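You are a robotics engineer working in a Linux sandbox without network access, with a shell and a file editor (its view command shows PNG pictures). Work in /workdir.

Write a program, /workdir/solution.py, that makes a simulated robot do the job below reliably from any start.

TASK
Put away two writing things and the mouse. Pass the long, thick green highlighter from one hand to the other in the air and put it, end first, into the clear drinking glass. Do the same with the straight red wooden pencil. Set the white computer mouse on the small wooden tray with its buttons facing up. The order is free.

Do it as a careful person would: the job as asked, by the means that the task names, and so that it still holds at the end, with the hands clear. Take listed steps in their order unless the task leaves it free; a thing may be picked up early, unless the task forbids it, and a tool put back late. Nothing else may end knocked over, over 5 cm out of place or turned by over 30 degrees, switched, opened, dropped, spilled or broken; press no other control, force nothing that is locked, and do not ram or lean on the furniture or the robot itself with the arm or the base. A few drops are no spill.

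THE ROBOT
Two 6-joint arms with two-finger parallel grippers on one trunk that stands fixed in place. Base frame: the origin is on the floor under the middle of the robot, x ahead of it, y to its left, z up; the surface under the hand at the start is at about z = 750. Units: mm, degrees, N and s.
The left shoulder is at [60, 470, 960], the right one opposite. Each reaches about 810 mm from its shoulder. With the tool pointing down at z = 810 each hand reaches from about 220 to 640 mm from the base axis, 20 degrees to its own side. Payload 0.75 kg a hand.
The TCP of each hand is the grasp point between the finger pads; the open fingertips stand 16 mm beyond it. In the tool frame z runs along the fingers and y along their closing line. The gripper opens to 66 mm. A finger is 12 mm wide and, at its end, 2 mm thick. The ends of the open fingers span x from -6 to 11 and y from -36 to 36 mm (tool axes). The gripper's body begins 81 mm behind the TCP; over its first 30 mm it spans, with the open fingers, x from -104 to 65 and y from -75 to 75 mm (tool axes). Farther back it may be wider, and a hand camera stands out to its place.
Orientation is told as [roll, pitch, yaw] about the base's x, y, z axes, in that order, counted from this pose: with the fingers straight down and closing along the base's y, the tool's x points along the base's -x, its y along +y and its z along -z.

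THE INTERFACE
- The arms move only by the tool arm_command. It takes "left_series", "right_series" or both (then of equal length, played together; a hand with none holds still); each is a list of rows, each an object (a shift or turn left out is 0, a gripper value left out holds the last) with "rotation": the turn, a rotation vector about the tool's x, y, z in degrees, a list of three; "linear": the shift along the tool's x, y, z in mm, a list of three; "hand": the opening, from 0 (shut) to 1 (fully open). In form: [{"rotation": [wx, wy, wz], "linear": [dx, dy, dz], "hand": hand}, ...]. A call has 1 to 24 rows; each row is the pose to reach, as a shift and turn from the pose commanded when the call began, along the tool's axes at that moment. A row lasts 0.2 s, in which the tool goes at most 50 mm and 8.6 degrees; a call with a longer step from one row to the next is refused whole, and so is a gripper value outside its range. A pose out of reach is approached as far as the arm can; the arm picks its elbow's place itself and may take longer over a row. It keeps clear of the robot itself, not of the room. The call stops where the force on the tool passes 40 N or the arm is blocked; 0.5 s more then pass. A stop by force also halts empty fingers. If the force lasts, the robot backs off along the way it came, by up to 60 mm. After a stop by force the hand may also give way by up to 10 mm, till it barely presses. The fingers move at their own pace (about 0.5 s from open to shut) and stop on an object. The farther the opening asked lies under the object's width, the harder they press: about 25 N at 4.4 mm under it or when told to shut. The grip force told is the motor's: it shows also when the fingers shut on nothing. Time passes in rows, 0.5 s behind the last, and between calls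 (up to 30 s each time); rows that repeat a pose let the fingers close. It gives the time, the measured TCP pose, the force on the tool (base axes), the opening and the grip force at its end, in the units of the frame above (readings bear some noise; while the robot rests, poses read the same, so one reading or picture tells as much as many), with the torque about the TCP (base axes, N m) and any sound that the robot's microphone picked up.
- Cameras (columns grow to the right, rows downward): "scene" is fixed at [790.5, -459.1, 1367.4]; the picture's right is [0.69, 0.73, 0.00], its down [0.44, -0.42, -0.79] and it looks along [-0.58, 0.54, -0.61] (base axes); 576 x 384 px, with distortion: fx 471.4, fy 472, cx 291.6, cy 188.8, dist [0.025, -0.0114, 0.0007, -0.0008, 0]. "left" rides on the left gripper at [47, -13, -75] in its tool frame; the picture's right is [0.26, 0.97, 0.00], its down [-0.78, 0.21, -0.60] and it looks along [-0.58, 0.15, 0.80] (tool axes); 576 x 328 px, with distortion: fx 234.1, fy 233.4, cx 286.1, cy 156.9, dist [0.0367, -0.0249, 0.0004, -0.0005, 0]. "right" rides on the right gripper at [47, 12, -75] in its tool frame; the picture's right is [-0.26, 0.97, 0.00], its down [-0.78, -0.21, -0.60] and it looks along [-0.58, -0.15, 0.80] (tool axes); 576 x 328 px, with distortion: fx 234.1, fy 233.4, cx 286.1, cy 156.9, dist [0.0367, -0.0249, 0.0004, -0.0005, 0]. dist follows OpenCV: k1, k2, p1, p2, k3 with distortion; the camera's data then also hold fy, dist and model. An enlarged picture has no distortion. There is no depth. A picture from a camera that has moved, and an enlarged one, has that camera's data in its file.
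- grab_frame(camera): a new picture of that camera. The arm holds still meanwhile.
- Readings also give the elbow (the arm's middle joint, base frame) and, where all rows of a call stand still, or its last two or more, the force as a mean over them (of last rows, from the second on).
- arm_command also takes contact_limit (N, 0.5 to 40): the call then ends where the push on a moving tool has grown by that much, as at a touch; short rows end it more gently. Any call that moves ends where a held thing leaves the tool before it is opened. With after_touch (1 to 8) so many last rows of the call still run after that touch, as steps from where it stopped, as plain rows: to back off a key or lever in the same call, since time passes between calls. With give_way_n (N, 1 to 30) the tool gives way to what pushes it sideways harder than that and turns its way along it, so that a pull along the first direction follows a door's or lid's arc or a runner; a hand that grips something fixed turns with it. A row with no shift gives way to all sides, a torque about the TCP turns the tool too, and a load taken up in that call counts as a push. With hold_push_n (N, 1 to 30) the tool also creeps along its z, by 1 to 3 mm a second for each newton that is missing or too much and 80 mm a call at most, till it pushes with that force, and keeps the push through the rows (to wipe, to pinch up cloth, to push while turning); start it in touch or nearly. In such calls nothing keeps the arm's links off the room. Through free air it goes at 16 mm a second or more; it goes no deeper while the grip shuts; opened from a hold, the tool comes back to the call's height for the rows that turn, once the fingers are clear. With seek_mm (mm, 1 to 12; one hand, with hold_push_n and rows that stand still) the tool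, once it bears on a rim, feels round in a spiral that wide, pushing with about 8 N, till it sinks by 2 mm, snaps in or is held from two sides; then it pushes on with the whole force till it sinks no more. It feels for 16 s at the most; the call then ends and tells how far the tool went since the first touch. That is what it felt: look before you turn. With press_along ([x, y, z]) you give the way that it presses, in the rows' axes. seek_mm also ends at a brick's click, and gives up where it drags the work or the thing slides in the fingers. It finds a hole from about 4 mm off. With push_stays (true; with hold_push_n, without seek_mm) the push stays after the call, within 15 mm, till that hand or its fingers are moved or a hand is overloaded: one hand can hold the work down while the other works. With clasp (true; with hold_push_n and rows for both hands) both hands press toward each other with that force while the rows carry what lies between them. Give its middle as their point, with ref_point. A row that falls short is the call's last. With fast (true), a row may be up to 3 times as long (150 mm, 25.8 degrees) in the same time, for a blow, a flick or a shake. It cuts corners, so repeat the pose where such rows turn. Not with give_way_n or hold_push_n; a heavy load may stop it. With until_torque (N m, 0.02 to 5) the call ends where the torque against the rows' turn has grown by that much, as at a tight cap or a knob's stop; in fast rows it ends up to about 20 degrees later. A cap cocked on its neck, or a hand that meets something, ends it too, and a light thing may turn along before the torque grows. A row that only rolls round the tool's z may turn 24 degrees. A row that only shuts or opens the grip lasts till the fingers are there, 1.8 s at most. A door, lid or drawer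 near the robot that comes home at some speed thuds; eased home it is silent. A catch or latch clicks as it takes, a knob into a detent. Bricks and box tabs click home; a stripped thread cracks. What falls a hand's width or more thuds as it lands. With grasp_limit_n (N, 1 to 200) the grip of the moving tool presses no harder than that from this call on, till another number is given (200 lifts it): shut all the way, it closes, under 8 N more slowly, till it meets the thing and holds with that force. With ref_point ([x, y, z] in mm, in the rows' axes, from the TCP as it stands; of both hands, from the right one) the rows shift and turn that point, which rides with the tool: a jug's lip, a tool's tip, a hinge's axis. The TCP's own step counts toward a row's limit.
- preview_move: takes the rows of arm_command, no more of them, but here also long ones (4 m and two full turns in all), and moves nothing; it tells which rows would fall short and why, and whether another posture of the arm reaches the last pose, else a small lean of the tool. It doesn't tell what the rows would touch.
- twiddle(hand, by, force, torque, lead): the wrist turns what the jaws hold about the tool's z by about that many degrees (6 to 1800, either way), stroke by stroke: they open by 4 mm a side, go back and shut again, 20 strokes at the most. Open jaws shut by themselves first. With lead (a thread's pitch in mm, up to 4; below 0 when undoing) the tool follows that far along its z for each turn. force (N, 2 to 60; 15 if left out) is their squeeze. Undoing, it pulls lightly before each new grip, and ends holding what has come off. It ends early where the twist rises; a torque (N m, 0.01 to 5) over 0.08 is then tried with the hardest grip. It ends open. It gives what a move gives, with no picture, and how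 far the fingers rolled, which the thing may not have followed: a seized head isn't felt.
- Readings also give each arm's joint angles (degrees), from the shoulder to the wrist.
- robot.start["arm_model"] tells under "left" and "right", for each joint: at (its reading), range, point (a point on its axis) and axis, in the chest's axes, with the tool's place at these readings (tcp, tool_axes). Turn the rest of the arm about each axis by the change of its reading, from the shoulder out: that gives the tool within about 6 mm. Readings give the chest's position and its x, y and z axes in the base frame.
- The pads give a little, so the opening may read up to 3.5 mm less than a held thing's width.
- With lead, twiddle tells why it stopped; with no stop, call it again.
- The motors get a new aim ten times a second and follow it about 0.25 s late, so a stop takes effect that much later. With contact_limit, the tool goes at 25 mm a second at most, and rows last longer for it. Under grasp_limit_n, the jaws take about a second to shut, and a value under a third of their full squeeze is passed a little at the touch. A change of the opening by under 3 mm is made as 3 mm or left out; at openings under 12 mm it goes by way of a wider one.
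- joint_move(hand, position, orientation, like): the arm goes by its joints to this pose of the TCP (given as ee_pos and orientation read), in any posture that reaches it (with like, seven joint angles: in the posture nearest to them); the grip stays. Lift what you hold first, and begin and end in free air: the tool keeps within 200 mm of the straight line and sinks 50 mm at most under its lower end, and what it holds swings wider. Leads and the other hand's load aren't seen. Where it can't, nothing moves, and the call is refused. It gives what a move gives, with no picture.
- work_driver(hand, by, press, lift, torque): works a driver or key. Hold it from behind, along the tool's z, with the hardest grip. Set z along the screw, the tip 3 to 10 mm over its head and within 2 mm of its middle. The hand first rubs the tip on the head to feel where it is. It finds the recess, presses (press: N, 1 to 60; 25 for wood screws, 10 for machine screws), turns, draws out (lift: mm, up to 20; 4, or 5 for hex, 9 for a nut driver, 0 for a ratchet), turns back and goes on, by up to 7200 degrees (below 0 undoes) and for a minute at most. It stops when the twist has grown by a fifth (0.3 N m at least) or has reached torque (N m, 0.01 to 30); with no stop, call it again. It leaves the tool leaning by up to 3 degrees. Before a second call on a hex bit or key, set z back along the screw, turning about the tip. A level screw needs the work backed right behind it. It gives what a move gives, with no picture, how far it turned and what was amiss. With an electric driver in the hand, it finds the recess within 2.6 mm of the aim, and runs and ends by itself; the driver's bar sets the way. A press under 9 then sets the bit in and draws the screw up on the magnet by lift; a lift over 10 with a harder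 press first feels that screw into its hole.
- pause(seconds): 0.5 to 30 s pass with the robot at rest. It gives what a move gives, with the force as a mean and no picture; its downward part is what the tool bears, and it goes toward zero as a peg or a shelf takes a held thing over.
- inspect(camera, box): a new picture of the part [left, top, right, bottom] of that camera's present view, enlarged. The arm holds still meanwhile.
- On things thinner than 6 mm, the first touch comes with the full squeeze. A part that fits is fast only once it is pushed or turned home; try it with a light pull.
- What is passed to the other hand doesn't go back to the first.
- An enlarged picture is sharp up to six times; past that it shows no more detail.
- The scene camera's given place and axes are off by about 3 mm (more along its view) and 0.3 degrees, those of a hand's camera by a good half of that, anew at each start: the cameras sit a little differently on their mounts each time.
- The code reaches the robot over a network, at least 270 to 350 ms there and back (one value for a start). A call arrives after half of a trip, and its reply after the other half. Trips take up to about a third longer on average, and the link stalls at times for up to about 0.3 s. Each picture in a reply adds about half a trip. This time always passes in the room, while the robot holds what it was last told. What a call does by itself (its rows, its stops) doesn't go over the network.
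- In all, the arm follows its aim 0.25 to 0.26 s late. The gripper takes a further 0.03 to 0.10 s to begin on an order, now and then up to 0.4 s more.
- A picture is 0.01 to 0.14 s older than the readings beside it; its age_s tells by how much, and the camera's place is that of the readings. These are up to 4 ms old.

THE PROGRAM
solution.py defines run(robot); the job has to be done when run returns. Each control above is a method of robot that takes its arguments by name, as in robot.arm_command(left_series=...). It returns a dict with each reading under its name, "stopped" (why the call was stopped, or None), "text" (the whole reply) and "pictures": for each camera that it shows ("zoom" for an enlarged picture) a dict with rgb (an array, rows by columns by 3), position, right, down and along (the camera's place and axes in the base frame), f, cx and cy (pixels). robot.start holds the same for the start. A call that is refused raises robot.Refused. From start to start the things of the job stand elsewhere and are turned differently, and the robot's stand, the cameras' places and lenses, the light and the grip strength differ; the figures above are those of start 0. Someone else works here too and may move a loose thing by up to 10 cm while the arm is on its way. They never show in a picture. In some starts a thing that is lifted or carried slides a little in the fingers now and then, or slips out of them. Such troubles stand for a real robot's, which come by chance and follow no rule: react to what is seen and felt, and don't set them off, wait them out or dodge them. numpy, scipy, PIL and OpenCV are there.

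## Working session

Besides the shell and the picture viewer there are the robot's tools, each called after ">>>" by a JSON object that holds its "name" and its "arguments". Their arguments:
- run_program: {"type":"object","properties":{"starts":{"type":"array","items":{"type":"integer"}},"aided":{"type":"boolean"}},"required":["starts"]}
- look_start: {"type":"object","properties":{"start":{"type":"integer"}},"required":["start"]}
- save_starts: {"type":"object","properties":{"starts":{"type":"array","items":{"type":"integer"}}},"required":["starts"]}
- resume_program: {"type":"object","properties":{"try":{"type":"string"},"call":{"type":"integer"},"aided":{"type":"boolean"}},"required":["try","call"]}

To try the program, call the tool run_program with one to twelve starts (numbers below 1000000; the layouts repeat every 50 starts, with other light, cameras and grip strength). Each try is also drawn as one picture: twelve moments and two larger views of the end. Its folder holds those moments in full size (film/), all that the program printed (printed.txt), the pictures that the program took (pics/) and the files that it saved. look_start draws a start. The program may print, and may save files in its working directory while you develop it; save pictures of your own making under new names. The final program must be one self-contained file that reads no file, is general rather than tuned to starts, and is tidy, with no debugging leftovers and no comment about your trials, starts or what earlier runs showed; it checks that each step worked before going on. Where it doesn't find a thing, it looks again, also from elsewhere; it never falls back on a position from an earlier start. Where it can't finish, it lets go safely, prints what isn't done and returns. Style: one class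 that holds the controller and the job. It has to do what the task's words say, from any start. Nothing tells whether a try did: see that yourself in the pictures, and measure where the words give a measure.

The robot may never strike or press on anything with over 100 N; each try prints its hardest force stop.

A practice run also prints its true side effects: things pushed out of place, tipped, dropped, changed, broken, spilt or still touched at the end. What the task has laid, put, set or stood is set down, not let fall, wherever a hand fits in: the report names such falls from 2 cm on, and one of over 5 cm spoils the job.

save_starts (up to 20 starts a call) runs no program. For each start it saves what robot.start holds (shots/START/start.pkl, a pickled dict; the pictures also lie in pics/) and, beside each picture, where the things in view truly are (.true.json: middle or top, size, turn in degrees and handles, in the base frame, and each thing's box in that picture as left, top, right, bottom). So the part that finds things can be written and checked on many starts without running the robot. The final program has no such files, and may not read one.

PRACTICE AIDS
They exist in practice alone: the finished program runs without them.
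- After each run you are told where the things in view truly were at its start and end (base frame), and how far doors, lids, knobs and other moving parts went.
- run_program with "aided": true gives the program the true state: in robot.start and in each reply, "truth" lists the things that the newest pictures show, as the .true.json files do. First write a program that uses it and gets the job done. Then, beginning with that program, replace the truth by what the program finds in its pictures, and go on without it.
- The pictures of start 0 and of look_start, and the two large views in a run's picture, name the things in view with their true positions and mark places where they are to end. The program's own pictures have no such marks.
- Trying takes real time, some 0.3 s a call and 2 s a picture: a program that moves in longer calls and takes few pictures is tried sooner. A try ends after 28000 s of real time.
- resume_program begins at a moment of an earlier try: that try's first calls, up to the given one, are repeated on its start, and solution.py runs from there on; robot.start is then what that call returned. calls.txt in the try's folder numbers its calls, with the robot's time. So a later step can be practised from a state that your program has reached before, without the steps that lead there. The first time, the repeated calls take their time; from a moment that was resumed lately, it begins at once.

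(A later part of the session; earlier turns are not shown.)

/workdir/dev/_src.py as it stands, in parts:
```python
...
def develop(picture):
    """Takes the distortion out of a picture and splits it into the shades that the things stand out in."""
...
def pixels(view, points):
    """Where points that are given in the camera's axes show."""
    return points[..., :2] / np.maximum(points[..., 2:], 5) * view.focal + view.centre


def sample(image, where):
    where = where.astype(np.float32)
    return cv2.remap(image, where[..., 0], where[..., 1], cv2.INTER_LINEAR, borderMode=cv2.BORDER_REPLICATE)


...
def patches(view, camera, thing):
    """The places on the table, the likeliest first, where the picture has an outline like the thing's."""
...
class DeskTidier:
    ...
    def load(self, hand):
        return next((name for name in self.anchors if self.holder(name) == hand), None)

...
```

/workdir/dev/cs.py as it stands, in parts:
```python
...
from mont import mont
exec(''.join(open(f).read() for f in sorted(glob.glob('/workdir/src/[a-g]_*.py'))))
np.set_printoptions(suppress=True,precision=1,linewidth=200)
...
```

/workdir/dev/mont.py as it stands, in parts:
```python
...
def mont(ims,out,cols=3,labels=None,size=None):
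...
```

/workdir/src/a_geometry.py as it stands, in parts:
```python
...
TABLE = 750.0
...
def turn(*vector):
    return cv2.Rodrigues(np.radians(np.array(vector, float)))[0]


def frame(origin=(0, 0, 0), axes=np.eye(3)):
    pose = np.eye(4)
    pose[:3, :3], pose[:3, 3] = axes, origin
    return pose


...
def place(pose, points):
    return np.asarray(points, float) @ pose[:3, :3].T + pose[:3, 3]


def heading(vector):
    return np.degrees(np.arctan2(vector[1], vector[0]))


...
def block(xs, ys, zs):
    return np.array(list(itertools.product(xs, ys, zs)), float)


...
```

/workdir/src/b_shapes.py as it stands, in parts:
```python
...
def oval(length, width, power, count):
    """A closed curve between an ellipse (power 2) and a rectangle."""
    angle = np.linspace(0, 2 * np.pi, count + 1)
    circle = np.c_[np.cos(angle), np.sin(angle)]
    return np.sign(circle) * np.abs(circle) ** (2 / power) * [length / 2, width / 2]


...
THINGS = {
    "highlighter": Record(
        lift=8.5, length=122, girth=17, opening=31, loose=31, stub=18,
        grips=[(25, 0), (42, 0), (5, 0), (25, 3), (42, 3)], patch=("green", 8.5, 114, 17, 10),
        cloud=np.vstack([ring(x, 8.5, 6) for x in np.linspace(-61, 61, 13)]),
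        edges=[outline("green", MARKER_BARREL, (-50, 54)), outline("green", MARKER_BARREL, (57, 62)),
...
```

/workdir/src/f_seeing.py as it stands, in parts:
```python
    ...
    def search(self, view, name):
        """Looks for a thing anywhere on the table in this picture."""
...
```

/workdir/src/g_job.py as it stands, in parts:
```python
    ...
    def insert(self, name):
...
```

View /workdir/runs/022_start115/film.png

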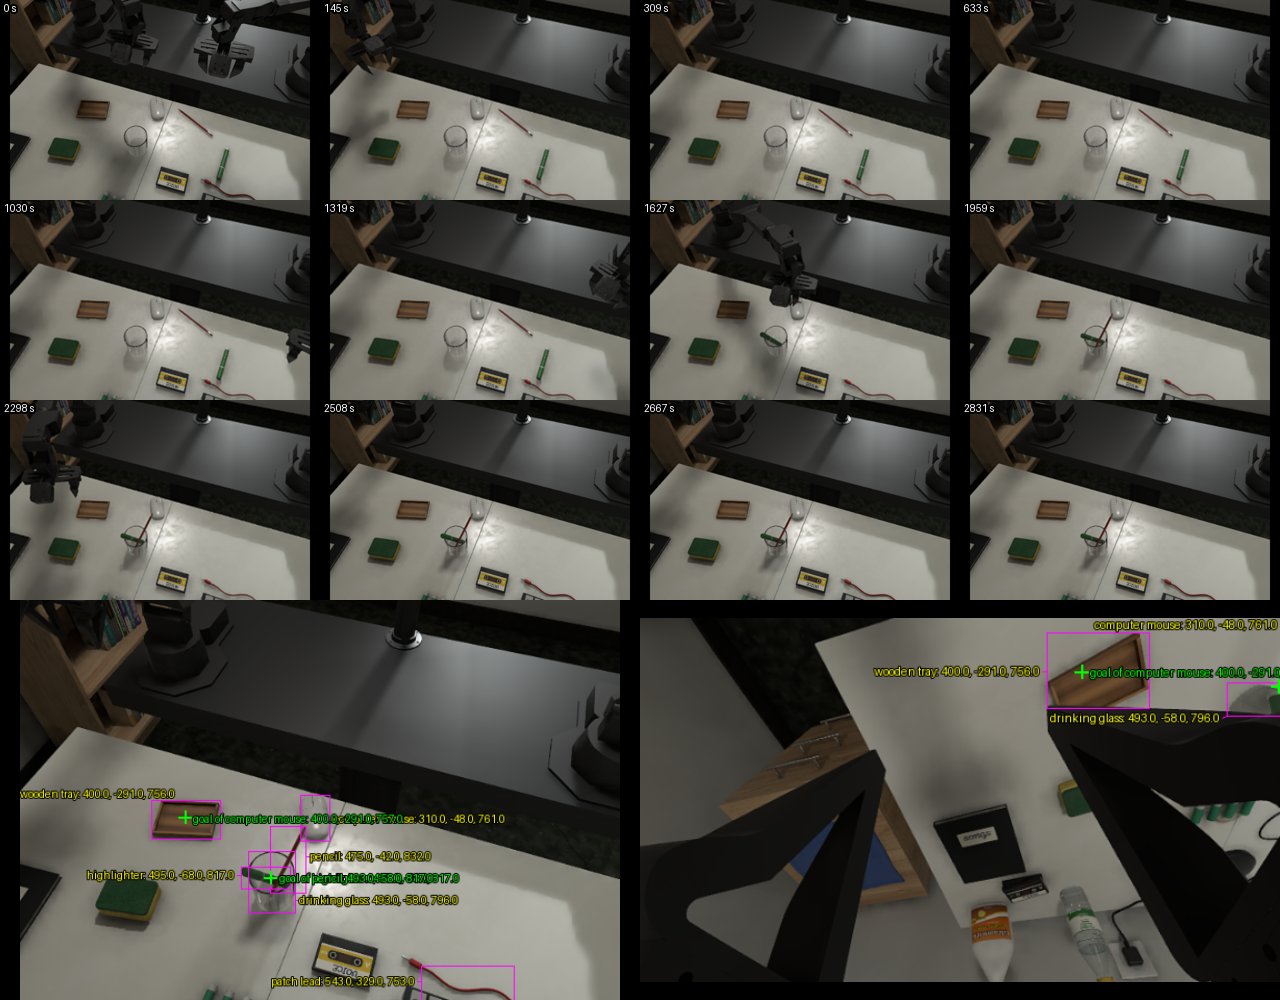

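```bash
cd /workdir && sed -n 1,12p runs/022_start115/dbg.txt; sed -n 33,96p runs/022_start115/dbg.txt | cut -c1-200
```

```text
[4 4s]   adopt highlighter scene True  [458.  252.  758.5] sup 0.99 (array([457. , 252.3, 758.5]), [1.0, -0.07, 0.0])
[5 4s]   adopt pencil scene True  [320. 110. 754.] sup 1.00 (array([321.3, 113.3, 754. ]), [-0.42, -0.91, -0.0])
[6 4s]   adopt mouse scene False  [446.  58. 750.] sup 0.32 
[7 4s]   adopt mouse scene False  [444. 254. 758.] sup 0.27 
[8 4s]   adopt mouse scene False  [468. -76. 750.] sup 0.36 
[9 4s]   adopt mouse scene False  [330. 116. 758.] sup 0.35 
[10 4s]   adopt tray scene True  [ 404. -292.  750.] sup 1.00 (array([ 402.5, -292.1,  750. ]), [-0.28, 0.96, 0.0])
[11 4s]   adopt glass scene True  [494. -60. 750.] sup 0.96 (array([495.4, -58.8, 750. ]), [1.0, -0.01, -0.0])
[12 16s] travel left [ 399.7  145.5 1024.3] miss [-0.9 -0.6 -0.5] [-0.3  0.1  0.1] q [44 25 62  0 96 -1] w 66.0 F [-16.6, 17.1, -9.5] cpu 0.0
[13 16s]   see left sur 3 glas 0.93[  3.8 -16.7  -8.6] high 0.54 REJ left 0.87
[14 22s] travel left [402.5  96.7 958.1] miss [ 0.2 -1.3 -3.3] [0.2 0.2 0.2] q [ 54  32  63 -15  86 -50] w 66.0 F [1.4, -0.2, 6.6] cpu 0.0
[15 22s]   see left sur 5 glas 1.00[-5.2  2.4  3.4] left 1.00 penc 1.00[-1.3  5.   8.3] tray 1.00[-4.6 -3.6  5.3]
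[40 86s]   see right sur 0 glas 1.00[0.6 0.  0.3] righ 0.99
[41 91s] travel right [ 300.2 -470.  1079.8] miss [ 0.2 -1.4  2.4] [ 0.1 -0.4 -0. ] q [ -2 -23 109   3  93   4] w 66.0 F [2.8, 1.3, -5.5] cpu 0.0
[42 91s]   see scene sur 0 high 0.99[-0.   0.1  0. ] penc 1.00[ 0. -0.  0.]
[42 91s] DONE find ['highlighter'] cpu 0
[43 91s]   see scene sur 0 penc 1.00[ 0.  0. -0.]
[43 91s] DONE find ['pencil'] cpu 0
[45 91s]   adopt mouse scene False  [336. 154. 758.] sup 0.42 
[46 91s]   adopt mouse scene False  [502. -56. 750.] sup 0.38 
[47 91s]   adopt mouse scene False  [380. 430. 750.] sup 0.36 
[48 91s]   adopt mouse scene False  [504. 252. 758.] sup 0.44 
[49 91s]   adopt mouse scene False  [ 396.7 -293.   758. ] sup 0.59 
[50 91s]   adopt mouse scene False  [ 389.8 -268.9  758. ] sup 0.52 
[51 91s]   adopt mouse scene False  [ 403.5 -317.   758. ] sup 0.42 
[53 91s]   adopt mouse scene False  [438. 248. 758.] sup 0.24 
[54 91s]   adopt mouse scene False  [346. 150. 758.] sup 0.35 
[55 91s]   adopt mouse scene False  [ 538. -170.  750.] sup 0.28 
[56 91s]   adopt mouse scene False  [286. -32. 750.] sup 0.48 
[57 91s]   adopt mouse scene False  [ 396.7 -293.   758. ] sup 0.57 
[58 91s]   adopt mouse scene False  [ 389.8 -268.9  758. ] sup 0.57 
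[59 91s]   adopt mouse scene False  [ 403.5 -317.   758. ] sup 0.44 
[60 110s] travel left [421.1  94.2 996. ] miss [-2.1 -1.3 -2. ] [0.3 0.2 0.4] q [46 33 55  1 89 -4] w 66.0 F [-17.7, 18.8, -8.3] cpu 0.0
[61 110s]   adopt mouse left False  [540. 232. 758.] sup 0.53 
[61 110s]   adopt mouse left False  [734. 302. 750.] sup 0.53 
[61 110s]   adopt mouse left False  [496. -80. 750.] sup 0.53 
[61 110s]   adopt mouse left False  [720. -32. 750.] sup 0.53 
[61 110s]   adopt mouse left False  [ 396.7 -293.   758. ] sup 0.53 
[61 110s]   adopt mouse left False  [ 389.8 -268.9  758. ] sup 0.53 
[61 110s]   adopt mouse left False  [ 403.5 -317.   758. ] sup 0.53 
[62 114s] travel left [443.9 209.1 996. ] miss [ 1.1  0.2 -0.6] [-0.2 -0.1  0.1] q [34 19 76  0 81 -4] w 66.0 F [18.0, -13.9, 4.3] cpu 0.0
[63 114s]   adopt mouse left False  [542. 336. 750.] sup 0.32 
[63 114s]   adopt mouse left False  [ 590. -386.  750.] sup 0.32 
[63 114s]   adopt mouse left False  [540. 244. 758.] sup 0.47 
[63 114s]   adopt mouse left False  [558. 416. 750.] sup 0.47 
[63 114s]   adopt mouse left False  [ 396.7 -293.   758. ] sup 0.47 
[63 114s]   adopt mouse left False  [ 389.8 -268.9  758. ] sup 0.47 
[63 114s]   adopt mouse left False  [ 403.5 -317.   758. ] sup 0.47 
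[64 119s] travel left [ 300.2  470.  1079.8] miss [-2.2 -0.9  1.1] [ 0.4  0.2 -0.1] q [  0 -23 109   1  93  -2] w 66.0 F [11.9, -0.3, 5.7] cpu 0.0
[65 123s] travel right [ 443.  -208.5  996.4] miss [-0.1  0.2  2.2] [-0.3 -0.1 -0.1] q [33 19 76  4 81  2] w 66.0 F [-13.7, -9.5, -4.9] cpu 0.0
[66 123s]   adopt mouse right False  [544. 416. 750.] sup 0.00 
[66 123s]   adopt mouse right False  [542. 356. 750.] sup 0.00 
[66 123s]   adopt mouse right False  [694. -48. 750.] sup 0.68 
[66 123s]   adopt mouse right False  [366. 112. 750.] sup 0.68 
[66 123s]   adopt mouse right False  [ 396.7 -293.   758. ] sup 0.68 
[66 123s]   adopt mouse right False  [ 389.8 -268.9  758. ] sup 0.68 
[66 123s]   adopt mouse right False  [ 403.5 -317.   758. ] sup 0.68 
[67 128s] travel right [ 300.2 -470.  1079.8] miss [-1.4 -1.6 -0.2] [ 0.2  0.1 -0.1] q [ -2 -23 109   3  93   4] w 66.0 F [10.2, 0.4, 3.7] cpu 0.0
[68 132s] travel left [431.8 354.1 996. ] miss [ 3.8  0.6 -0.4] [-0.2 -0.1  0.3] q [17  5 96  0 75 -5] w 66.0 F [-14.2, 5.6, -3.7] cpu 0.0
[69 132s]   adopt mouse left False  [728. 260. 750.] sup 0.42 
[69 132s]   adopt mouse left False  [540. 318. 750.] sup 0.39 
[69 132s]   adopt mouse left False  [552. 448. 750.] sup 0.39 
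[69 132s]   adopt mouse left False  [550. 372. 750.] sup 0.39 
[69 132s]   adopt mouse left False  [ 396.7 -293.   758. ] sup 0.39 
[69 132s]   adopt mouse left False  [ 389.8 -268.9  758. ] sup 0.39 
[69 132s]   adopt mouse left False  [ 403.5 -317.   758. ] sup 0.39 
[70 136s] travel left [ 300.2  470.  1079.8] miss [-1.7  3.   0.4] [-0.1  0.3  0.3] q [ -1 -23 109   0  93  -3] w 66.0 F [11.5, -0.8, 6.9] cpu 0.0
[71 140s] travel right [ 431.1 -353.3  996.4] miss [0.3 0.6 2.2] [-0.1 -0.4 -0.2] q [16  5 96  4 75  2] w 66.0 F [-12.3, -3.7, -2.7] cpu 0.0
[72 140s]   adopt mouse right False  [ 588. -264.  750.] sup 0.33 
[72 140s]   adopt mouse right False  [ 560. -546.  750.] sup 0.33 
[72 140s]   adopt mouse right True  [ 428. -302.  758.] sup 0.77 (array([ 411.9, -293.3,  763.1]), [0.3, -0.95, -0.07])
[73 145s] travel right [ 378.  -382.2  956.5] miss [ 0.1 -0.7 -0.1] [0.2 0.1 0. ] q [  7  -8 120  17  58 -55] w 66.0 F [12.1, 2.5, 1.6] cpu 0.0
[74 145s]   see right sur 15 glas 0.34 REJ high 0.93[-1.9 -0.3 -1.9] mous 0.69[5.  3.3 1.1] tray 1.00[-1.4  0.4 -0.1]
[74 145s] DONE find ['mouse'] cpu 8
[75 145s]   see scene sur 2 glas 1.00[-0.  0.  0.] mous 0.38 REJ tray 1.00[-0.2 -0.  -0. ]
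[77 145s]   adopt tray scene False  [ 400. -292.  750.] sup 1.00 
```

View /workdir/runs/022_start115/pics/003_scene.png

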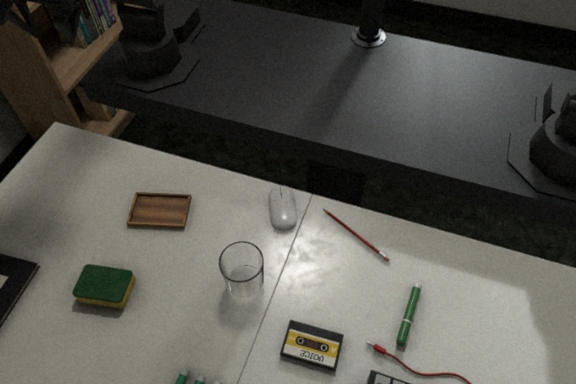

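```bash
cd /workdir && ls shots | tr '\n' ' '; echo; ls dev; ls shots/$(ls shots | head -1) shots/$(ls shots | head -1)/pics; ls runs | wc -l; ls runs/022_start115/pics | sed -n 20,140p | grep png | tr '\n' ' '
```

```text
0 1 10 11 12 13 14 15 16 17 18 19 2 20 21 22 23 24 25 26 27 28 29 3 4 5 6 7 8 9 
_src.py
a.png
b.png
b1.py
b2.py
base.py
c.py
cal.pkl
collect007.py
cs.py
drop_mouse.py
drop_pen.py
edge.py
err0.pkl
err4.pkl
fing.py
fr2.py
fric.py
g1.py
k1.py
k2.py
k3.py
kin.py
lagdata.py
lib.py
m0.png
m18.png
m9.png
mont.py
moved.py
off.py
ortho.py
p1.py
p2.py
p3.py
probe.py
replay.py
s.py
shape.py
snap.py
sol_017.py
src013
src019
sub.py
summ.py
t.py
t1.py
t2.py
t3.py
t4.py
t5.py
t6.py
t7.py
tail.py
tr.py
tr2.py
tr3.py
tr4.py
vis.py
shots/0:
pics
start.pkl

shots/0/pics:
000_left.json
000_left.png
000_left.true.json
000_right.json
000_right.png
000_right.true.json
000_scene.json
000_scene.png
000_scene.true.json
90
009_zoom.png 011_zoom.png 012_zoom.png 015_left.png 018_left.png 021_left.png 025_left.png 029_left.png 032_left.png 036_right.png 039_right.png 042_right.png 046_right.png 050_right.png 053_right.png 056_zoom.png 057_zoom.png 058_scene.png 059_zoom.png 060_zoom.png 061_zoom.png 062_zoom.png 063_zoom.png 064_zoom.png 065_zoom.png 067_scene.png 068_zoom.png 069_zoom.png 070_zoom.png 071_zoom.png 072_zoom.png 073_zoom.png 074_zoom.png 077_left.png 080_left.png 084_right.png 088_left.png 092_right.png 095_right.png 096_zoom.png 097_scene.png 098_zoom.png 099_zoom.png 1002_left.png 1006_right.png 1009_left.png 100_zoom.png 1011_left.png 1014_right.png 1017_left.png 101_zoom.png 1020_right.png 1023_scene.png 1024_zoom.png 1025_zoom.png 1026_zoom.png 1027_zoom.png 1028_scene.png 1029_zoom.png 1030_zoom.png 1031_zoom.png 
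```

>>> {"name": "save_starts", "arguments": {"starts": [115,150,151,152,153,154,155,156,157,158,159,160,161,162,163,164,165,166,167,168]}}

```text
shots/115: start.pkl, pics/000_scene.true.json, pics/000_right.true.json, pics/000_left.true.json
shots/150: start.pkl, pics/000_scene.true.json, pics/000_right.true.json, pics/000_left.true.json
shots/151: start.pkl, pics/000_scene.true.json, pics/000_right.true.json, pics/000_left.true.json
shots/152: start.pkl, pics/000_scene.true.json, pics/000_right.true.json, pics/000_left.true.json
shots/153: start.pkl, pics/000_scene.true.json, pics/000_right.true.json, pics/000_left.true.json
shots/154: start.pkl, pics/000_scene.true.json, pics/000_right.true.json, pics/000_left.true.json
shots/155: start.pkl, pics/000_scene.true.json, pics/000_right.true.json, pics/000_left.true.json
shots/156: start.pkl, pics/000_scene.true.json, pics/000_right.true.json, pics/000_left.true.json
shots/157: start.pkl, pics/000_scene.true.json, pics/000_right.true.json, pics/000_left.true.json
shots/158: start.pkl, pics/000_scene.true.json, pics/000_right.true.json, pics/000_left.true.json
shots/159: start.pkl, pics/000_scene.true.json, pics/000_right.true.json, pics/000_left.true.json
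shots/160: start.pkl, pics/000_scene.true.json, pics/000_right.true.json, pics/000_left.true.json
shots/161: start.pkl, pics/000_scene.true.json, pics/000_right.true.json, pics/000_left.true.json
shots/162: start.pkl, pics/000_scene.true.json, pics/000_right.true.json, pics/000_left.true.json
shots/163: start.pkl, pics/000_scene.true.json, pics/000_right.true.json, pics/000_left.true.json
shots/164: start.pkl, pics/000_scene.true.json, pics/000_right.true.json, pics/000_left.true.json
shots/165: start.pkl, pics/000_scene.true.json, pics/000_right.true.json, pics/000_left.true.json
shots/166: start.pkl, pics/000_scene.true.json, pics/000_right.true.json, pics/000_left.true.json
shots/167: start.pkl, pics/000_scene.true.json, pics/000_right.true.json, pics/000_left.true.json
shots/168: start.pkl, pics/000_scene.true.json, pics/000_right.true.json, pics/000_left.true.json
```

>>> {"name": "save_starts", "arguments": {"starts": [169,170,171,172,173,174,175,176,177,178,179,200,201,202,203,204,205,206,207,208]}}

```text
shots/169: start.pkl, pics/000_scene.true.json, pics/000_right.true.json, pics/000_left.true.json
shots/170: start.pkl, pics/000_scene.true.json, pics/000_right.true.json, pics/000_left.true.json
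shots/171: start.pkl, pics/000_scene.true.json, pics/000_right.true.json, pics/000_left.true.json
shots/172: start.pkl, pics/000_scene.true.json, pics/000_right.true.json, pics/000_left.true.json
shots/173: start.pkl, pics/000_scene.true.json, pics/000_right.true.json, pics/000_left.true.json
shots/174: start.pkl, pics/000_scene.true.json, pics/000_right.true.json, pics/000_left.true.json
shots/175: start.pkl, pics/000_scene.true.json, pics/000_right.true.json, pics/000_left.true.json
shots/176: start.pkl, pics/000_scene.true.json, pics/000_right.true.json, pics/000_left.true.json
shots/177: start.pkl, pics/000_scene.true.json, pics/000_right.true.json, pics/000_left.true.json
shots/178: start.pkl, pics/000_scene.true.json, pics/000_right.true.json, pics/000_left.true.json
shots/179: start.pkl, pics/000_scene.true.json, pics/000_right.true.json, pics/000_left.true.json
shots/200: start.pkl, pics/000_scene.true.json, pics/000_right.true.json, pics/000_left.true.json
shots/201: start.pkl, pics/000_scene.true.json, pics/000_right.true.json, pics/000_left.true.json
shots/202: start.pkl, pics/000_scene.true.json, pics/000_right.true.json, pics/000_left.true.json
shots/203: start.pkl, pics/000_scene.true.json, pics/000_right.true.json, pics/000_left.true.json
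shots/204: start.pkl, pics/000_scene.true.json, pics/000_right.true.json, pics/000_left.true.json
shots/205: start.pkl, pics/000_scene.true.json, pics/000_right.true.json, pics/000_left.true.json
shots/206: start.pkl, pics/000_scene.true.json, pics/000_right.true.json, pics/000_left.true.json
shots/207: start.pkl, pics/000_scene.true.json, pics/000_right.true.json, pics/000_left.true.json
shots/208: start.pkl, pics/000_scene.true.json, pics/000_right.true.json, pics/000_left.true.json
```

>>> {"name": "save_starts", "arguments": {"starts": [209,210,211,212,213,214,215,216,217,218,219,220,221,222,223,224,225,226,227,228]}}

```text
shots/209: start.pkl, pics/000_scene.true.json, pics/000_right.true.json, pics/000_left.true.json
shots/210: start.pkl, pics/000_scene.true.json, pics/000_right.true.json, pics/000_left.true.json
shots/211: start.pkl, pics/000_scene.true.json, pics/000_right.true.json, pics/000_left.true.json
shots/212: start.pkl, pics/000_scene.true.json, pics/000_right.true.json, pics/000_left.true.json
shots/213: start.pkl, pics/000_scene.true.json, pics/000_right.true.json, pics/000_left.true.json
shots/214: start.pkl, pics/000_scene.true.json, pics/000_right.true.json, pics/000_left.true.json
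shots/215: start.pkl, pics/000_scene.true.json, pics/000_right.true.json, pics/000_left.true.json
shots/216: start.pkl, pics/000_scene.true.json, pics/000_right.true.json, pics/000_left.true.json
shots/217: start.pkl, pics/000_scene.true.json, pics/000_right.true.json, pics/000_left.true.json
shots/218: start.pkl, pics/000_scene.true.json, pics/000_right.true.json, pics/000_left.true.json
shots/219: start.pkl, pics/000_scene.true.json, pics/000_right.true.json, pics/000_left.true.json
shots/220: start.pkl, pics/000_scene.true.json, pics/000_right.true.json, pics/000_left.true.json
shots/221: start.pkl, pics/000_scene.true.json, pics/000_right.true.json, pics/000_left.true.json
shots/222: start.pkl, pics/000_scene.true.json, pics/000_right.true.json, pics/000_left.true.json
shots/223: start.pkl, pics/000_scene.true.json, pics/000_right.true.json, pics/000_left.true.json
shots/224: start.pkl, pics/000_scene.true.json, pics/000_right.true.json, pics/000_left.true.json
shots/225: start.pkl, pics/000_scene.true.json, pics/000_right.true.json, pics/000_left.true.json
shots/226: start.pkl, pics/000_scene.true.json, pics/000_right.true.json, pics/000_left.true.json
shots/227: start.pkl, pics/000_scene.true.json, pics/000_right.true.json, pics/000_left.true.json
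shots/228: start.pkl, pics/000_scene.true.json, pics/000_right.true.json, pics/000_left.true.json
```

```bash
cd /workdir && cat shots/115/pics/000_scene.true.json | head -c 1500; echo; cat runs/022_start115/pics/003_scene.json; echo; cat dev/mont.py; cat dev/snap.py; cat dev/sub.py
```

```text
{"time_s": 0.0, "things": [{"name": "highlighter", "centre": [453.0, 250.0, 758.0], "size": [122.0, 17.0, 17.0], "yaw": -4.0, "tilt": 0, "foot_top_z": [750.0, 767.0], "box": [396, 282, 422, 347]}, {"name": "drinking glass", "centre": [493.0, -58.0, 796.0], "size": [80.0, 78.0, 92.0], "yaw": -58.0, "tilt": 0, "foot_top_z": [750.0, 842.0], "box": [219, 241, 264, 300]}, {"name": "pencil", "centre": [320.0, 114.0, 754.0], "size": [172.0, 8.0, 8.0], "yaw": -115.0, "tilt": 0, "foot_top_z": [750.0, 758.0], "box": [323, 208, 390, 262]}, {"name": "computer mouse", "centre": [310.0, -48.0, 761.0], "size": [58.0, 112.0, 21.0], "yaw": 115.0, "tilt": 0, "foot_top_z": [750.0, 771.0], "box": [269, 187, 297, 231]}, {"name": "wooden tray", "centre": [400.0, -291.0, 756.0], "size": [120.0, 80.0, 12.0], "yaw": -74.0, "tilt": 0, "foot_top_z": [750.0, 762.0], "box": [126, 192, 192, 229]}, {"name": "main mouse button", "centre": [286.0, -74.0, 761.0], "handles": [[285.0, -73.0, 768.0]], "moves": "slides", "axis": [0.0, 0.0, -1.0], "now": -0.0, "shut_open": [0.0, 1.0], "box": [268, 186, 282, 204]}, {"name": "menu mouse button", "centre": [275.0, -50.0, 761.0], "handles": [[275.0, -51.0, 768.0]], "moves": "slides", "axis": [0.0, 0.0, -1.0], "now": -0.0, "shut_open": [0.0, 1.0], "box": [280, 186, 296, 202]}, {"name": "patch lead plug", "centre": [531.0, 207.0, 755.0], "size": [10.0, 10.0, 36.0], "yaw": -11.0, "tilt": 90, "foot_top_z": [750.0, 760.0], "box": [366, 342, 386, 355]}, {"name": "recorder s
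{"position": [834.7, 157.9, 1602.6], "right": [-0.3285, 0.9445, 0.0], "down": [0.7658, 0.2663, -0.5853], "along": [-0.5528, -0.1922, -0.8108], "f": 477.7, "cx": 291.6, "cy": 188.8, "fy": 478.3, "dist": [0.025, -0.0114, 0.0007, -0.0008, 0], "model": "radial", "age_s": 0.089}
import sys, cv2, numpy as np, os
def mont(ims,out,cols=3,labels=None,size=None):
    W=max(i.shape[1] for i in ims); H=max(i.shape[0] for i in ims)
    if size: W,H=size
    rows=(len(ims)+cols-1)//cols
    M=np.zeros((rows*H,cols*W,3),np.uint8)
    for k,i in enumerate(ims):
        if i.ndim==2: i=cv2.cvtColor(i,cv2.COLOR_GRAY2BGR)
        if size:
            s=min(W/i.shape[1],H/i.shape[0]); i=cv2.resize(i,(int(i.shape[1]*s),int(i.shape[0]*s)),interpolation=cv2.INTER_AREA)
        i=i.copy()
        if labels: cv2.putText(i,str(labels[k]),(4,16),0,0.5,(0,255,255),1)
        M[k//cols*H:k//cols*H+i.shape[0],k%cols*W:k%cols*W+i.shape[1]]=i
    cv2.imwrite(out,M)
if __name__=='__main__':
    fs=sys.argv[3:]
    mont([cv2.imread(f) for f in fs],sys.argv[1],int(sys.argv[2]),[os.path.basename(f) for f in fs])
"""snap.py RUNDIR : replays a run with its own solution.py; saves the state before each travel as cases/<run>_travel.pkl"""
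import sys,glob,json,pickle,copy,os,numpy as np
from PIL import Image
d=os.path.abspath(sys.argv[1]); os.makedirs('/tmp/rp/'+os.path.basename(d),exist_ok=True); os.chdir('/tmp/rp/'+os.path.basename(d))
def load_pic(f):
    p=json.load(open(f[:-4]+'.json')); p['rgb']=np.array(Image.open(f).convert('RGB')); return p
exec(open(d+'/solution.py').read())
class Refused(Exception): pass
class End(BaseException): pass
class Fake:
    def __init__(s,d):
        s.log=pickle.load(open(d+'/log.pkl','rb')); s.start=s.log[0][2]; s.n=0; s.Refused=Refused
        s.files=[f for f in sorted(glob.glob(d+'/pics/*.png')) if '/000_' not in f]; s.k=0
    def __getattr__(s,k):
        def f(**kw):
            s.n+=1
            if s.n>=len(s.log) or s.log[s.n][0]!=k: raise End(f'{s.n} {k}')
            r=dict(s.log[s.n][2])
            if k in('grab_frame','inspect'):
                s.file=s.files[s.k]; s.k+=1; r['pictures']={'zoom' if k=='inspect' else kw['camera']:load_pic(s.file)}
            return r
        return f
R=Fake(d); cases=[]; _t=DeskTidier.travel
def travel(job,hand,pose,*a):
    c=dict(n=R.n,hand=hand,pose=pose,ok=False,state=copy.deepcopy({k:v for k,v in vars(job).items() if k in('arms','mean','cov','anchors','slots','done','takers')}),
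        reading={k:v for k,v in job.reading.items() if 'grip' in k}); cases.append(c)
    r=_t(job,hand,pose,*a); c['ok']=True; return r
DeskTidier.travel=travel
try: run(R)
except End as e: print('diverged',e)
print(d,len(cases),R.n,len(R.log),[c['n'] for c in cases if not c['ok']]); pickle.dump(cases,open('/workdir/cases/'+os.path.basename(d)+'_travel.pkl','wb'))
def sub(p,old,new):
    p='/workdir/src/'+p; s=open(p).read(); assert s.count(old)==1,(p,old,s.count(old)); open(p,'w').write(s.replace(old,new))
```

```bash
cd /workdir && cat > dev/cand.py <<'E'
import sys,glob,json,pickle,os,re,numpy as np
from PIL import Image
from multiprocessing import Pool
exec(''.join(open(f).read() for f in sorted(glob.glob('/workdir/src/[a-g]_*.py'))))
NAME={'highlighter':'highlighter','pencil':'pencil','drinking glass':'glass','computer mouse':'mouse','wooden tray':'tray'}
def load_pic(f):
    p=json.load(open(f[:-4]+'.json')); p['rgb']=np.array(Image.open(f).convert('RGB')); return p
def truth(start):
    t={}
    for s in range(start%50,1000,50):
        for f in glob.glob(f'/workdir/shots/{s}/pics/*.true.json'):
            for x in json.load(open(f))['things']:
                if x['name'] in NAME: t.setdefault(NAME[x['name']],x)
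    return t
def scene_cases():
    c=[(f,int(f.split('/')[-3])) for f in glob.glob('/workdir/shots/*/pics/000_scene.png')]
    seen=set()
    for f in sorted(glob.glob('/workdir/runs/*/pics/003_scene.png')):
        s=int(re.search(r'start(\d+)',f)[1])
        if s not in seen and int(f.split('/')[-3][:3])>=14: seen.add(s); c.append((f,s))
    return sorted(c,key=lambda x:x[1])
def rank(found,t,name):
    yaw=t['yaw']+(90 if name=='mouse' else 0)
    for k,g in enumerate(found):
        d=norm(g[:2,3]-t['centre'][:2]); a=abs((heading(g[:3,0])-yaw+90)%180-90)
        if d<16 and (a<16 or name=='glass'): return k
    return -1
def one(c):
    v=develop(load_pic(c[0])); t=truth(c[1])
    return {n:rank(patches(v,v.pose,THINGS[n]),t[n],n) for n in names}
if __name__=='__main__':
    names=sys.argv[1:] or list(THINGS)
    cs=scene_cases()
    with Pool(os.cpu_count()) as p: r=p.map(one,cs)
    for n in names:
        k=[x[n] for x in r]; print(n,{i:k.count(i) for i in sorted(set(k))},[(c[1],c[0].split('/')[2][0],x[n]) for c,x in zip(cs,r) if x[n]!=0])
E
nproc; time python3 dev/cand.py
```

```text
2
highlighter {-1: 4, 0: 144} [(59, 'r', -1), (159, 's', -1), (161, 's', -1), (163, 's', -1)]
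pencil {-1: 11, 0: 136, 1: 1} [(1, 's', -1), (1, 'r', -1), (5, 's', -1), (53, 'r', -1), (110, 'r', -1), (111, 'r', -1), (159, 's', -1), (177, 's', 1), (179, 's', -1), (203, 's', -1), (210, 's', -1), (224, 's', -1)]
mouse {-1: 9, 0: 126, 1: 9, 2: 2, 3: 2} [(9, 's', -1), (10, 's', 2), (10, 'r', -1), (15, 'r', 1), (16, 's', 1), (16, 'r', 2), (26, 'r', 1), (50, 'r', 3), (52, 'r', 1), (68, 'r', 3), (70, 'r', -1), (79, 'r', 1), (115, 's', -1), (115, 'r', -1), (116, 'r', -1), (154, 's', -1), (157, 's', -1), (166, 's', 1), (168, 's', 1), (171, 's', 1), (215, 's', 1), (216, 's', -1)]
tray {0: 148} []
glass {-1: 1, 0: 145, 1: 2} [(2, 'r', 1), (18, 's', -1), (152, 's', 1)]
real	2m0.676s
user	3m40.049s
sys	0m13.101s
```

```bash
cd /workdir && cat > dev/cand2.py <<'E'
import sys; sys.path.insert(0,'dev')
from cand import *
from mont import mont
name=sys.argv[1]; want=[(int(a[:-1]),a[-1]) for a in sys.argv[2:]]
ims=[];lab=[]
for f,s in scene_cases():
    if (s,f.split('/')[2][0]) not in want: continue
    p=load_pic(f); v=develop(p); t=truth(s)[name]
    rgb=cv2.undistort(p['rgb'],np.array([[v.focal[0],0,v.centre[0]],[0,v.focal[1],v.centre[1]],[0,0,1]]),np.array(p['dist']))
    xs,ys=np.arange(-100,100,1.)+t['centre'][0],np.arange(-100,100,1.)+t['centre'][1]
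    w=pixels(v,place(inv(v.pose),block(xs,ys,[TABLE+THINGS[name].patch[1]])).reshape(200,200,3))
    ims.append(sample(rgb,w)[:,:,::-1]); lab.append(f'{s}{f.split("/")[2][0]}')
    sh=THINGS[name].patch[0]
    ims.append((sample(v.shades[sh],w)*100+110).clip(0,255).astype(np.uint8)); lab.append(sh)
mont(ims,'dev/a.png',6,lab)
E
python3 dev/cand2.py mouse 9s 10r 70r 115r 116r 154s 157s 216s 50r 68r 16r 15r; cp dev/a.png dev/b.png; python3 dev/cand2.py pencil 1r 5s 53r 110r 111r 159s 179s 203s 210s 224s
```

```text
(no output)
```

View /workdir/dev/b.png

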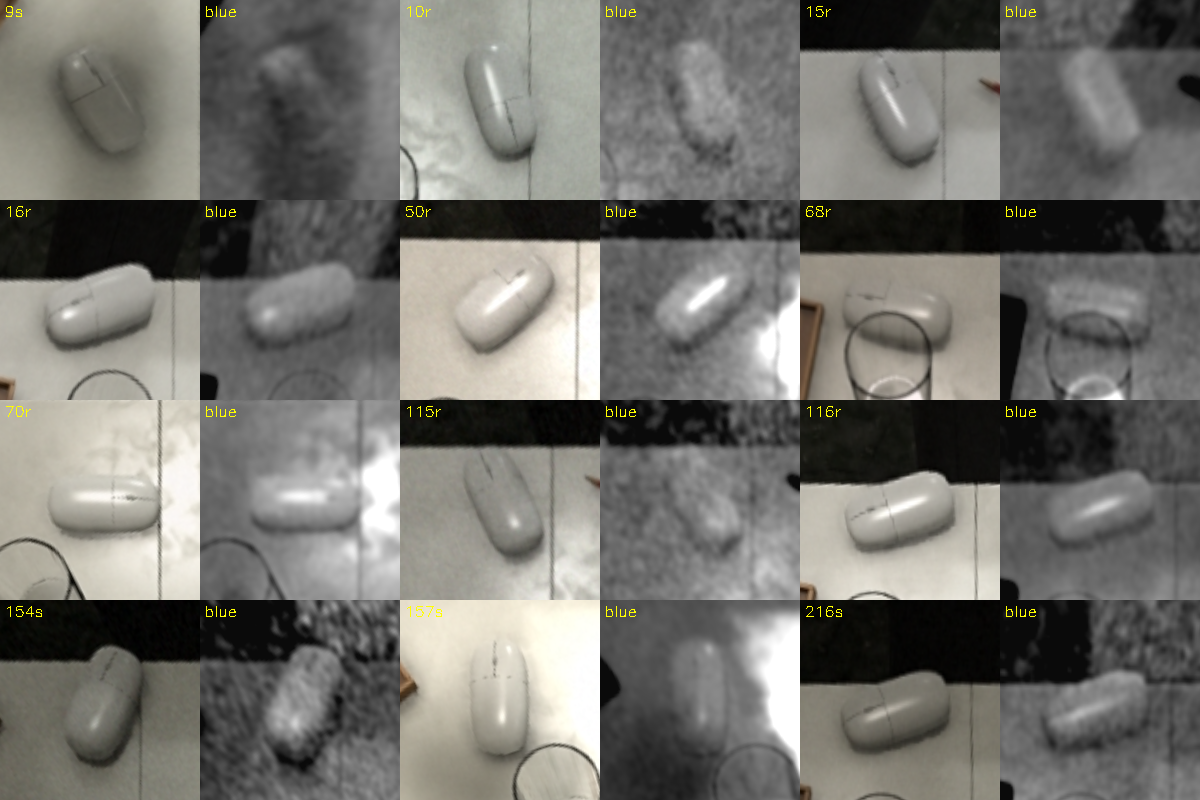

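View /workdir/dev/a.png

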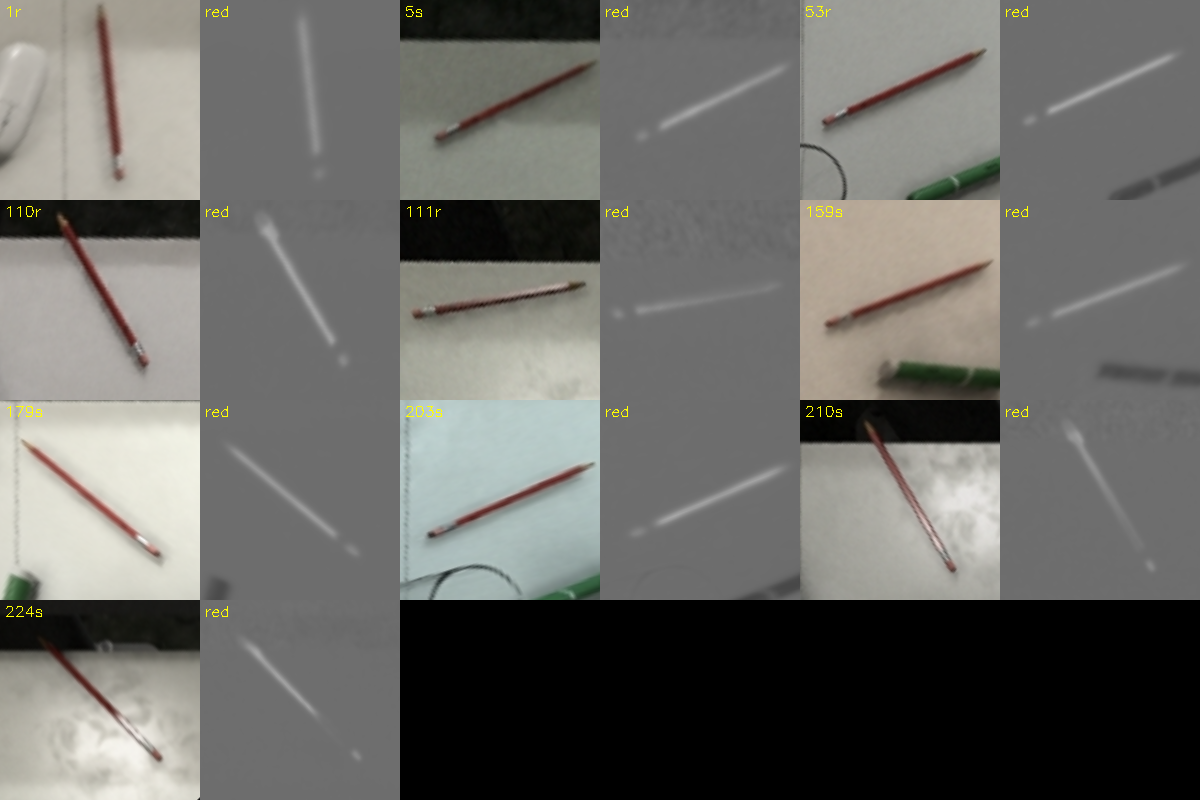

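```bash
cd /workdir && cat > dev/mcases.py <<'E'
"""Collects pictures that show the mouse at its start place."""
import sys; sys.path.insert(0,'dev')
from cand import *
cases=[(f,s,'scene') for f,s in scene_cases()]
seen=set()
for d in sorted(glob.glob('/workdir/runs/0[12]*_start*'),reverse=True):
    s=int(re.search(r'start(\d+)',d)[1])
    if s in seen or int(d.split('/')[-1][:3])<14: continue
    seen.add(s)
    fs=sorted(glob.glob(d+'/pics/*_left.png')+glob.glob(d+'/pics/*_right.png'),key=lambda f:int(os.path.basename(f).split('_')[0]))[2:14]
    t=truth(s)['mouse']
    for f in fs:
        p=load_pic(f); v=develop(p)
        w=pixels(v,place(inv(v.pose),block((-70,70),(-70,70),[0])+t['centre']))
        if (w[:,0]>0).all() and (w[:,0]<576).all() and (w[:,1]>0).all() and (w[:,1]<170).all(): cases.append((f,s,'hand'))
print(len(cases),sum(c[2]=='hand' for c in cases))
pickle.dump([(f,s,k,truth(s)['mouse']) for f,s,k in cases],open('cases/mouse.pkl','wb'))
E
python3 dev/mcases.py
```

```text
277 129
```

```bash
cd /workdir && cat > dev/mexp.py <<'E'
import sys; sys.path.insert(0,'dev')
from cand import *
cv2.setNumThreads(1)
cell,B=2.0,50
xs,ys=np.arange(40,840,cell),np.arange(-660,660,cell)
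G=block(xs,ys,[TABLE+9])
curve=oval(112,58,2.8,20000); run_=np.r_[0,np.cumsum(norm(np.diff(curve,axis=0),axis=1))]
picks=np.searchsorted(run_,np.linspace(0,run_[-1],49)[:-1]+1).clip(1)
P,N=curve[picks],(curve[picks]-curve[picks-1])[:,::-1]*[1,-1]
R,C=len(xs)-2*B,len(ys)-2*B; yaws=np.arange(0,180,6)
def vote(ev,P=P,N=N):
    ev=np.array(ev,np.float32); S=np.zeros((len(yaws),R,C),np.float32)
    for s,yaw in zip(S,yaws):
        sp=turn(0,0,yaw)[:2,:2].T
        for (i,j),n in zip(np.rint(P@sp/cell).astype(int)+B,N@sp): s+=ev[round(heading(n)/22.5)%16,i:i+R,j:j+C]
    return S/len(P)
def top(S,n=6):
    s,w=S.max(0),S.argmax(0); f=[]
    for _ in range(n):
        i,j=np.unravel_index(s.argmax(),s.shape); f.append((xs[i+B],ys[j+B],yaws[w[i,j]],s[i,j])); s[max(i-20,0):i+21,max(j-20,0):j+21]=-9
    return f
blur=lambda a,s:cv2.GaussianBlur(a,(0,0),s)
ns=[turn(0,0,22.5*k)[:2,0] for k in range(16)]
def one(c):
    f,s,kind,t=c; v=develop(load_pic(f))
    seen=place(inv(v.pose),G).reshape(len(xs),len(ys),3); w=pixels(v,seen)
    inside=(seen[...,2]>25)&(np.abs(w-v.size/2)<v.size/2).all(2)
    sh={k:sample(x,w) for k,x in v.shades.items()}
    out={}
    for k,S in variants(sh,inside).items():
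        fd=top(S); tol=16 if kind=='scene' else 50; r=-1
        for i,(x,y,a,sc) in enumerate(fd):
            if np.hypot(x-t['centre'][0],y-t['centre'][1])<tol and abs((a-t['yaw'])%180-90)<16: r=i; break
        out[k]=(r,fd[r][3] if r>=0 else 0,max(q[3] for i,q in enumerate(fd) if i!=r),fd)
    return out
exec(open(sys.argv[1]).read())
if __name__=='__main__':
    cs=pickle.load(open('cases/mouse.pkl','rb'))
    with Pool(2) as p: r=p.map(one,cs)
    pickle.dump(r,open('/tmp/mexp.pkl','wb'))
    for k in r[0]:
        for kind in('scene','hand'):
            z=[(c,x[k]) for c,x in zip(cs,r) if c[2]==kind]; ks=[x[0] for c,x in z]
            print(k,kind,{i:ks.count(i) for i in sorted(set(ks))},'score p5 %.2f med %.2f; rival med %.2f'%(*np.percentile([x[1] for c,x in z if x[0]>=0],[5,50]),np.median([x[2] for c,x in z])),
              [f"{c[1]}{c[0].split('/')[2][0]}{os.path.basename(c[0])[:3] if kind=='hand' else ''}" for c,x in z if not 0<=x[0]<3][:14])
E
cat > /tmp/v1.py <<'E'
def variants(sh,inside):
    pale=(sh['light']>0.75)&(sh['brown']<0.3)&(sh['blue']>-0.95)
    ins=inside&(cv2.erode(pale.astype(np.uint8),np.ones((5,5),np.uint8))>0)
    b=3*blur(sh['blue'],1); b-=blur(b,5); gb=np.stack(np.gradient(b),-1)
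    Sb=vote([np.tanh(-10*gb@n)*ins for n in ns])
    d=blur(sh['dark'],1); gd=np.stack(np.gradient(d),-1)
    e=np.array([np.tanh(np.abs(60*gd@n))*inside for n in ns])
    Se=vote(e-np.roll(e,4,0))
    Sl=vote([np.tanh(60*gd@n)*inside for n in ns])
    white=(sh['light']>0.6)&(sh['brown']<0.45)&(sh['green']<0.3)&inside
    Si=vote([white]*16,P[::3]*0.7,N[::3])
    gate=(Si>0.9)
    return dict(old=Sb,edge=Se*gate,light=Sl*gate,be=(Sb+Se)*gate,bl=(Sb+Sl)*gate,bel=(Sb+Se+Sl)*gate)
E
time python3 dev/mexp.py /tmp/v1.py
```

```text
old scene {-1: 9, 0: 126, 1: 9, 2: 2, 3: 2} score p5 0.53 med 0.75; rival med 0.56 ['9s', '10r', '50r', '68r', '70r', '115s', '115r', '116r', '154s', '157s', '216s']
old hand {-1: 46, 0: 63, 1: 10, 2: 4, 3: 3, 4: 1, 5: 2} score p5 0.44 med 0.60; rival med 0.52 ['127r033', '126r012', '115r039', '115r042', '112r032', '112r038', '111r036', '110r038', '107r011', '75r032', '71r011', '71r039', '70r014', '69r011']
edge scene {-1: 43, 0: 70, 1: 17, 2: 15, 3: 2, 4: 1} score p5 0.38 med 0.45; rival med 0.42 ['0s', '0r', '1s', '1r', '3s', '3r', '5s', '7s', '7r', '9s', '16r', '17s', '18s', '18r']
edge hand {-1: 68, 0: 24, 1: 12, 2: 8, 3: 9, 4: 5, 5: 3} score p5 0.36 med 0.43; rival med 0.43 ['127r011', '127r033', '126r012', '126r039', '124r038', '117r039', '115r039', '115r042', '112r032', '111r036', '110r038', '107r011', '107r035', '107r038']
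light scene {-1: 51, 0: 55, 1: 16, 2: 9, 3: 7, 4: 7, 5: 3} score p5 0.66 med 0.81; rival med 0.78 ['0s', '0r', '3s', '3r', '5s', '7s', '9s', '9r', '10s', '10r', '11s', '11r', '14s', '14r']
light hand {-1: 83, 0: 11, 1: 14, 2: 8, 3: 6, 4: 2, 5: 5} score p5 0.71 med 0.81; rival med 0.85 ['127r011', '127r017', '127r033', '126r012', '126r039', '124r038', '117r039', '115r039', '115r042', '112r032', '112r038', '111r036', '110r038', '108r039']
be scene {-1: 5, 0: 141, 1: 1, 3: 1} score p5 0.79 med 1.09; rival med 0.74 ['68r', '70r', '115r', '116r', '157s', '216s']
be hand {-1: 70, 0: 54, 1: 1, 2: 1, 3: 1, 4: 1, 5: 1} score p5 0.63 med 0.99; rival med 0.70 ['127r011', '127r033', '126r012', '126r039', '124r038', '115r039', '115r042', '112r032', '111r036', '110r038', '107r011', '107r035', '78r031', '75r011']
bl scene {-1: 11, 0: 128, 1: 4, 2: 1, 3: 4} score p5 1.09 med 1.46; rival med 1.04 ['5s', '9s', '10s', '10r', '17s', '28s', '28r', '52r', '68r', '70r', '115s', '115r', '116r', '157s']
bl hand {-1: 69, 0: 53, 1: 4, 2: 3} score p5 1.00 med 1.35; rival med 1.01 ['127r011', '127r033', '126r012', '126r039', '124r038', '115r039', '115r042', '112r032', '111r036', '110r038', '107r011', '107r035', '78r031', '75r011']
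bel scene {-1: 10, 0: 128, 1: 7, 2: 1, 3: 1, 4: 1} score p5 1.31 med 1.82; rival med 1.27 ['5s', '9s', '10s', '10r', '28s', '28r', '68r', '70r', '115s', '115r', '157s', '168s']
bel hand {-1: 71, 0: 55, 1: 2, 2: 1} score p5 1.43 med 1.72; rival med 1.28 ['127r011', '127r033', '126r012', '126r039', '124r038', '115r039', '115r042', '112r032', '111r036', '110r038', '107r011', '107r035', '78r031', '75r011']
real	1m10.153s
user	2m5.528s
sys	0m10.270s
```

```bash
cd /workdir && cat > dev/mshow.py <<'E'
import sys; sys.path.insert(0,'dev')
from cand import *
from mont import mont
cs=pickle.load(open('cases/mouse.pkl','rb')); r=pickle.load(open('/tmp/mexp.pkl','rb')); key,kind=sys.argv[1:3]; lo=int(sys.argv[3]); worst=int(sys.argv[4]) if len(sys.argv)>4 else 3
ims=[];lab=[]
for (f,s,k,t),x in zip(cs,r):
    if k!=kind or 0<=x[key][0]<worst: continue
    p=load_pic(f); v=develop(p)
    rgb=cv2.undistort(p['rgb'],np.array([[v.focal[0],0,v.centre[0]],[0,v.focal[1],v.centre[1]],[0,0,1]]),np.array(p['dist']))[:,:,::-1].copy()
    pr=lambda q:pixels(v,place(inv(v.pose),q))
    for i,(a,b,yaw,sc) in enumerate(x[key][3][:4]):
        w=pr(place(frame((a,b,759),turn(0,0,yaw)),np.c_[oval(112,58,2.8,30),np.zeros(31)])); cv2.polylines(rgb,[w.astype(np.int32)],True,(0,0,255) if i else (0,255,0))
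    cv2.circle(rgb,tuple(pr(t['centre']).astype(int)),3,(255,0,0),-1)
    ims.append(rgb[:260 if kind=='hand' else 384]); lab.append(f.split('/')[-3]+' '+os.path.basename(f)+' %d'%x[key][0])
print(len(ims)); mont(ims[lo:lo+12],'dev/a.png',3,lab[lo:lo+12])
E
python3 dev/mshow.py be hand 0
```

```text
73
```

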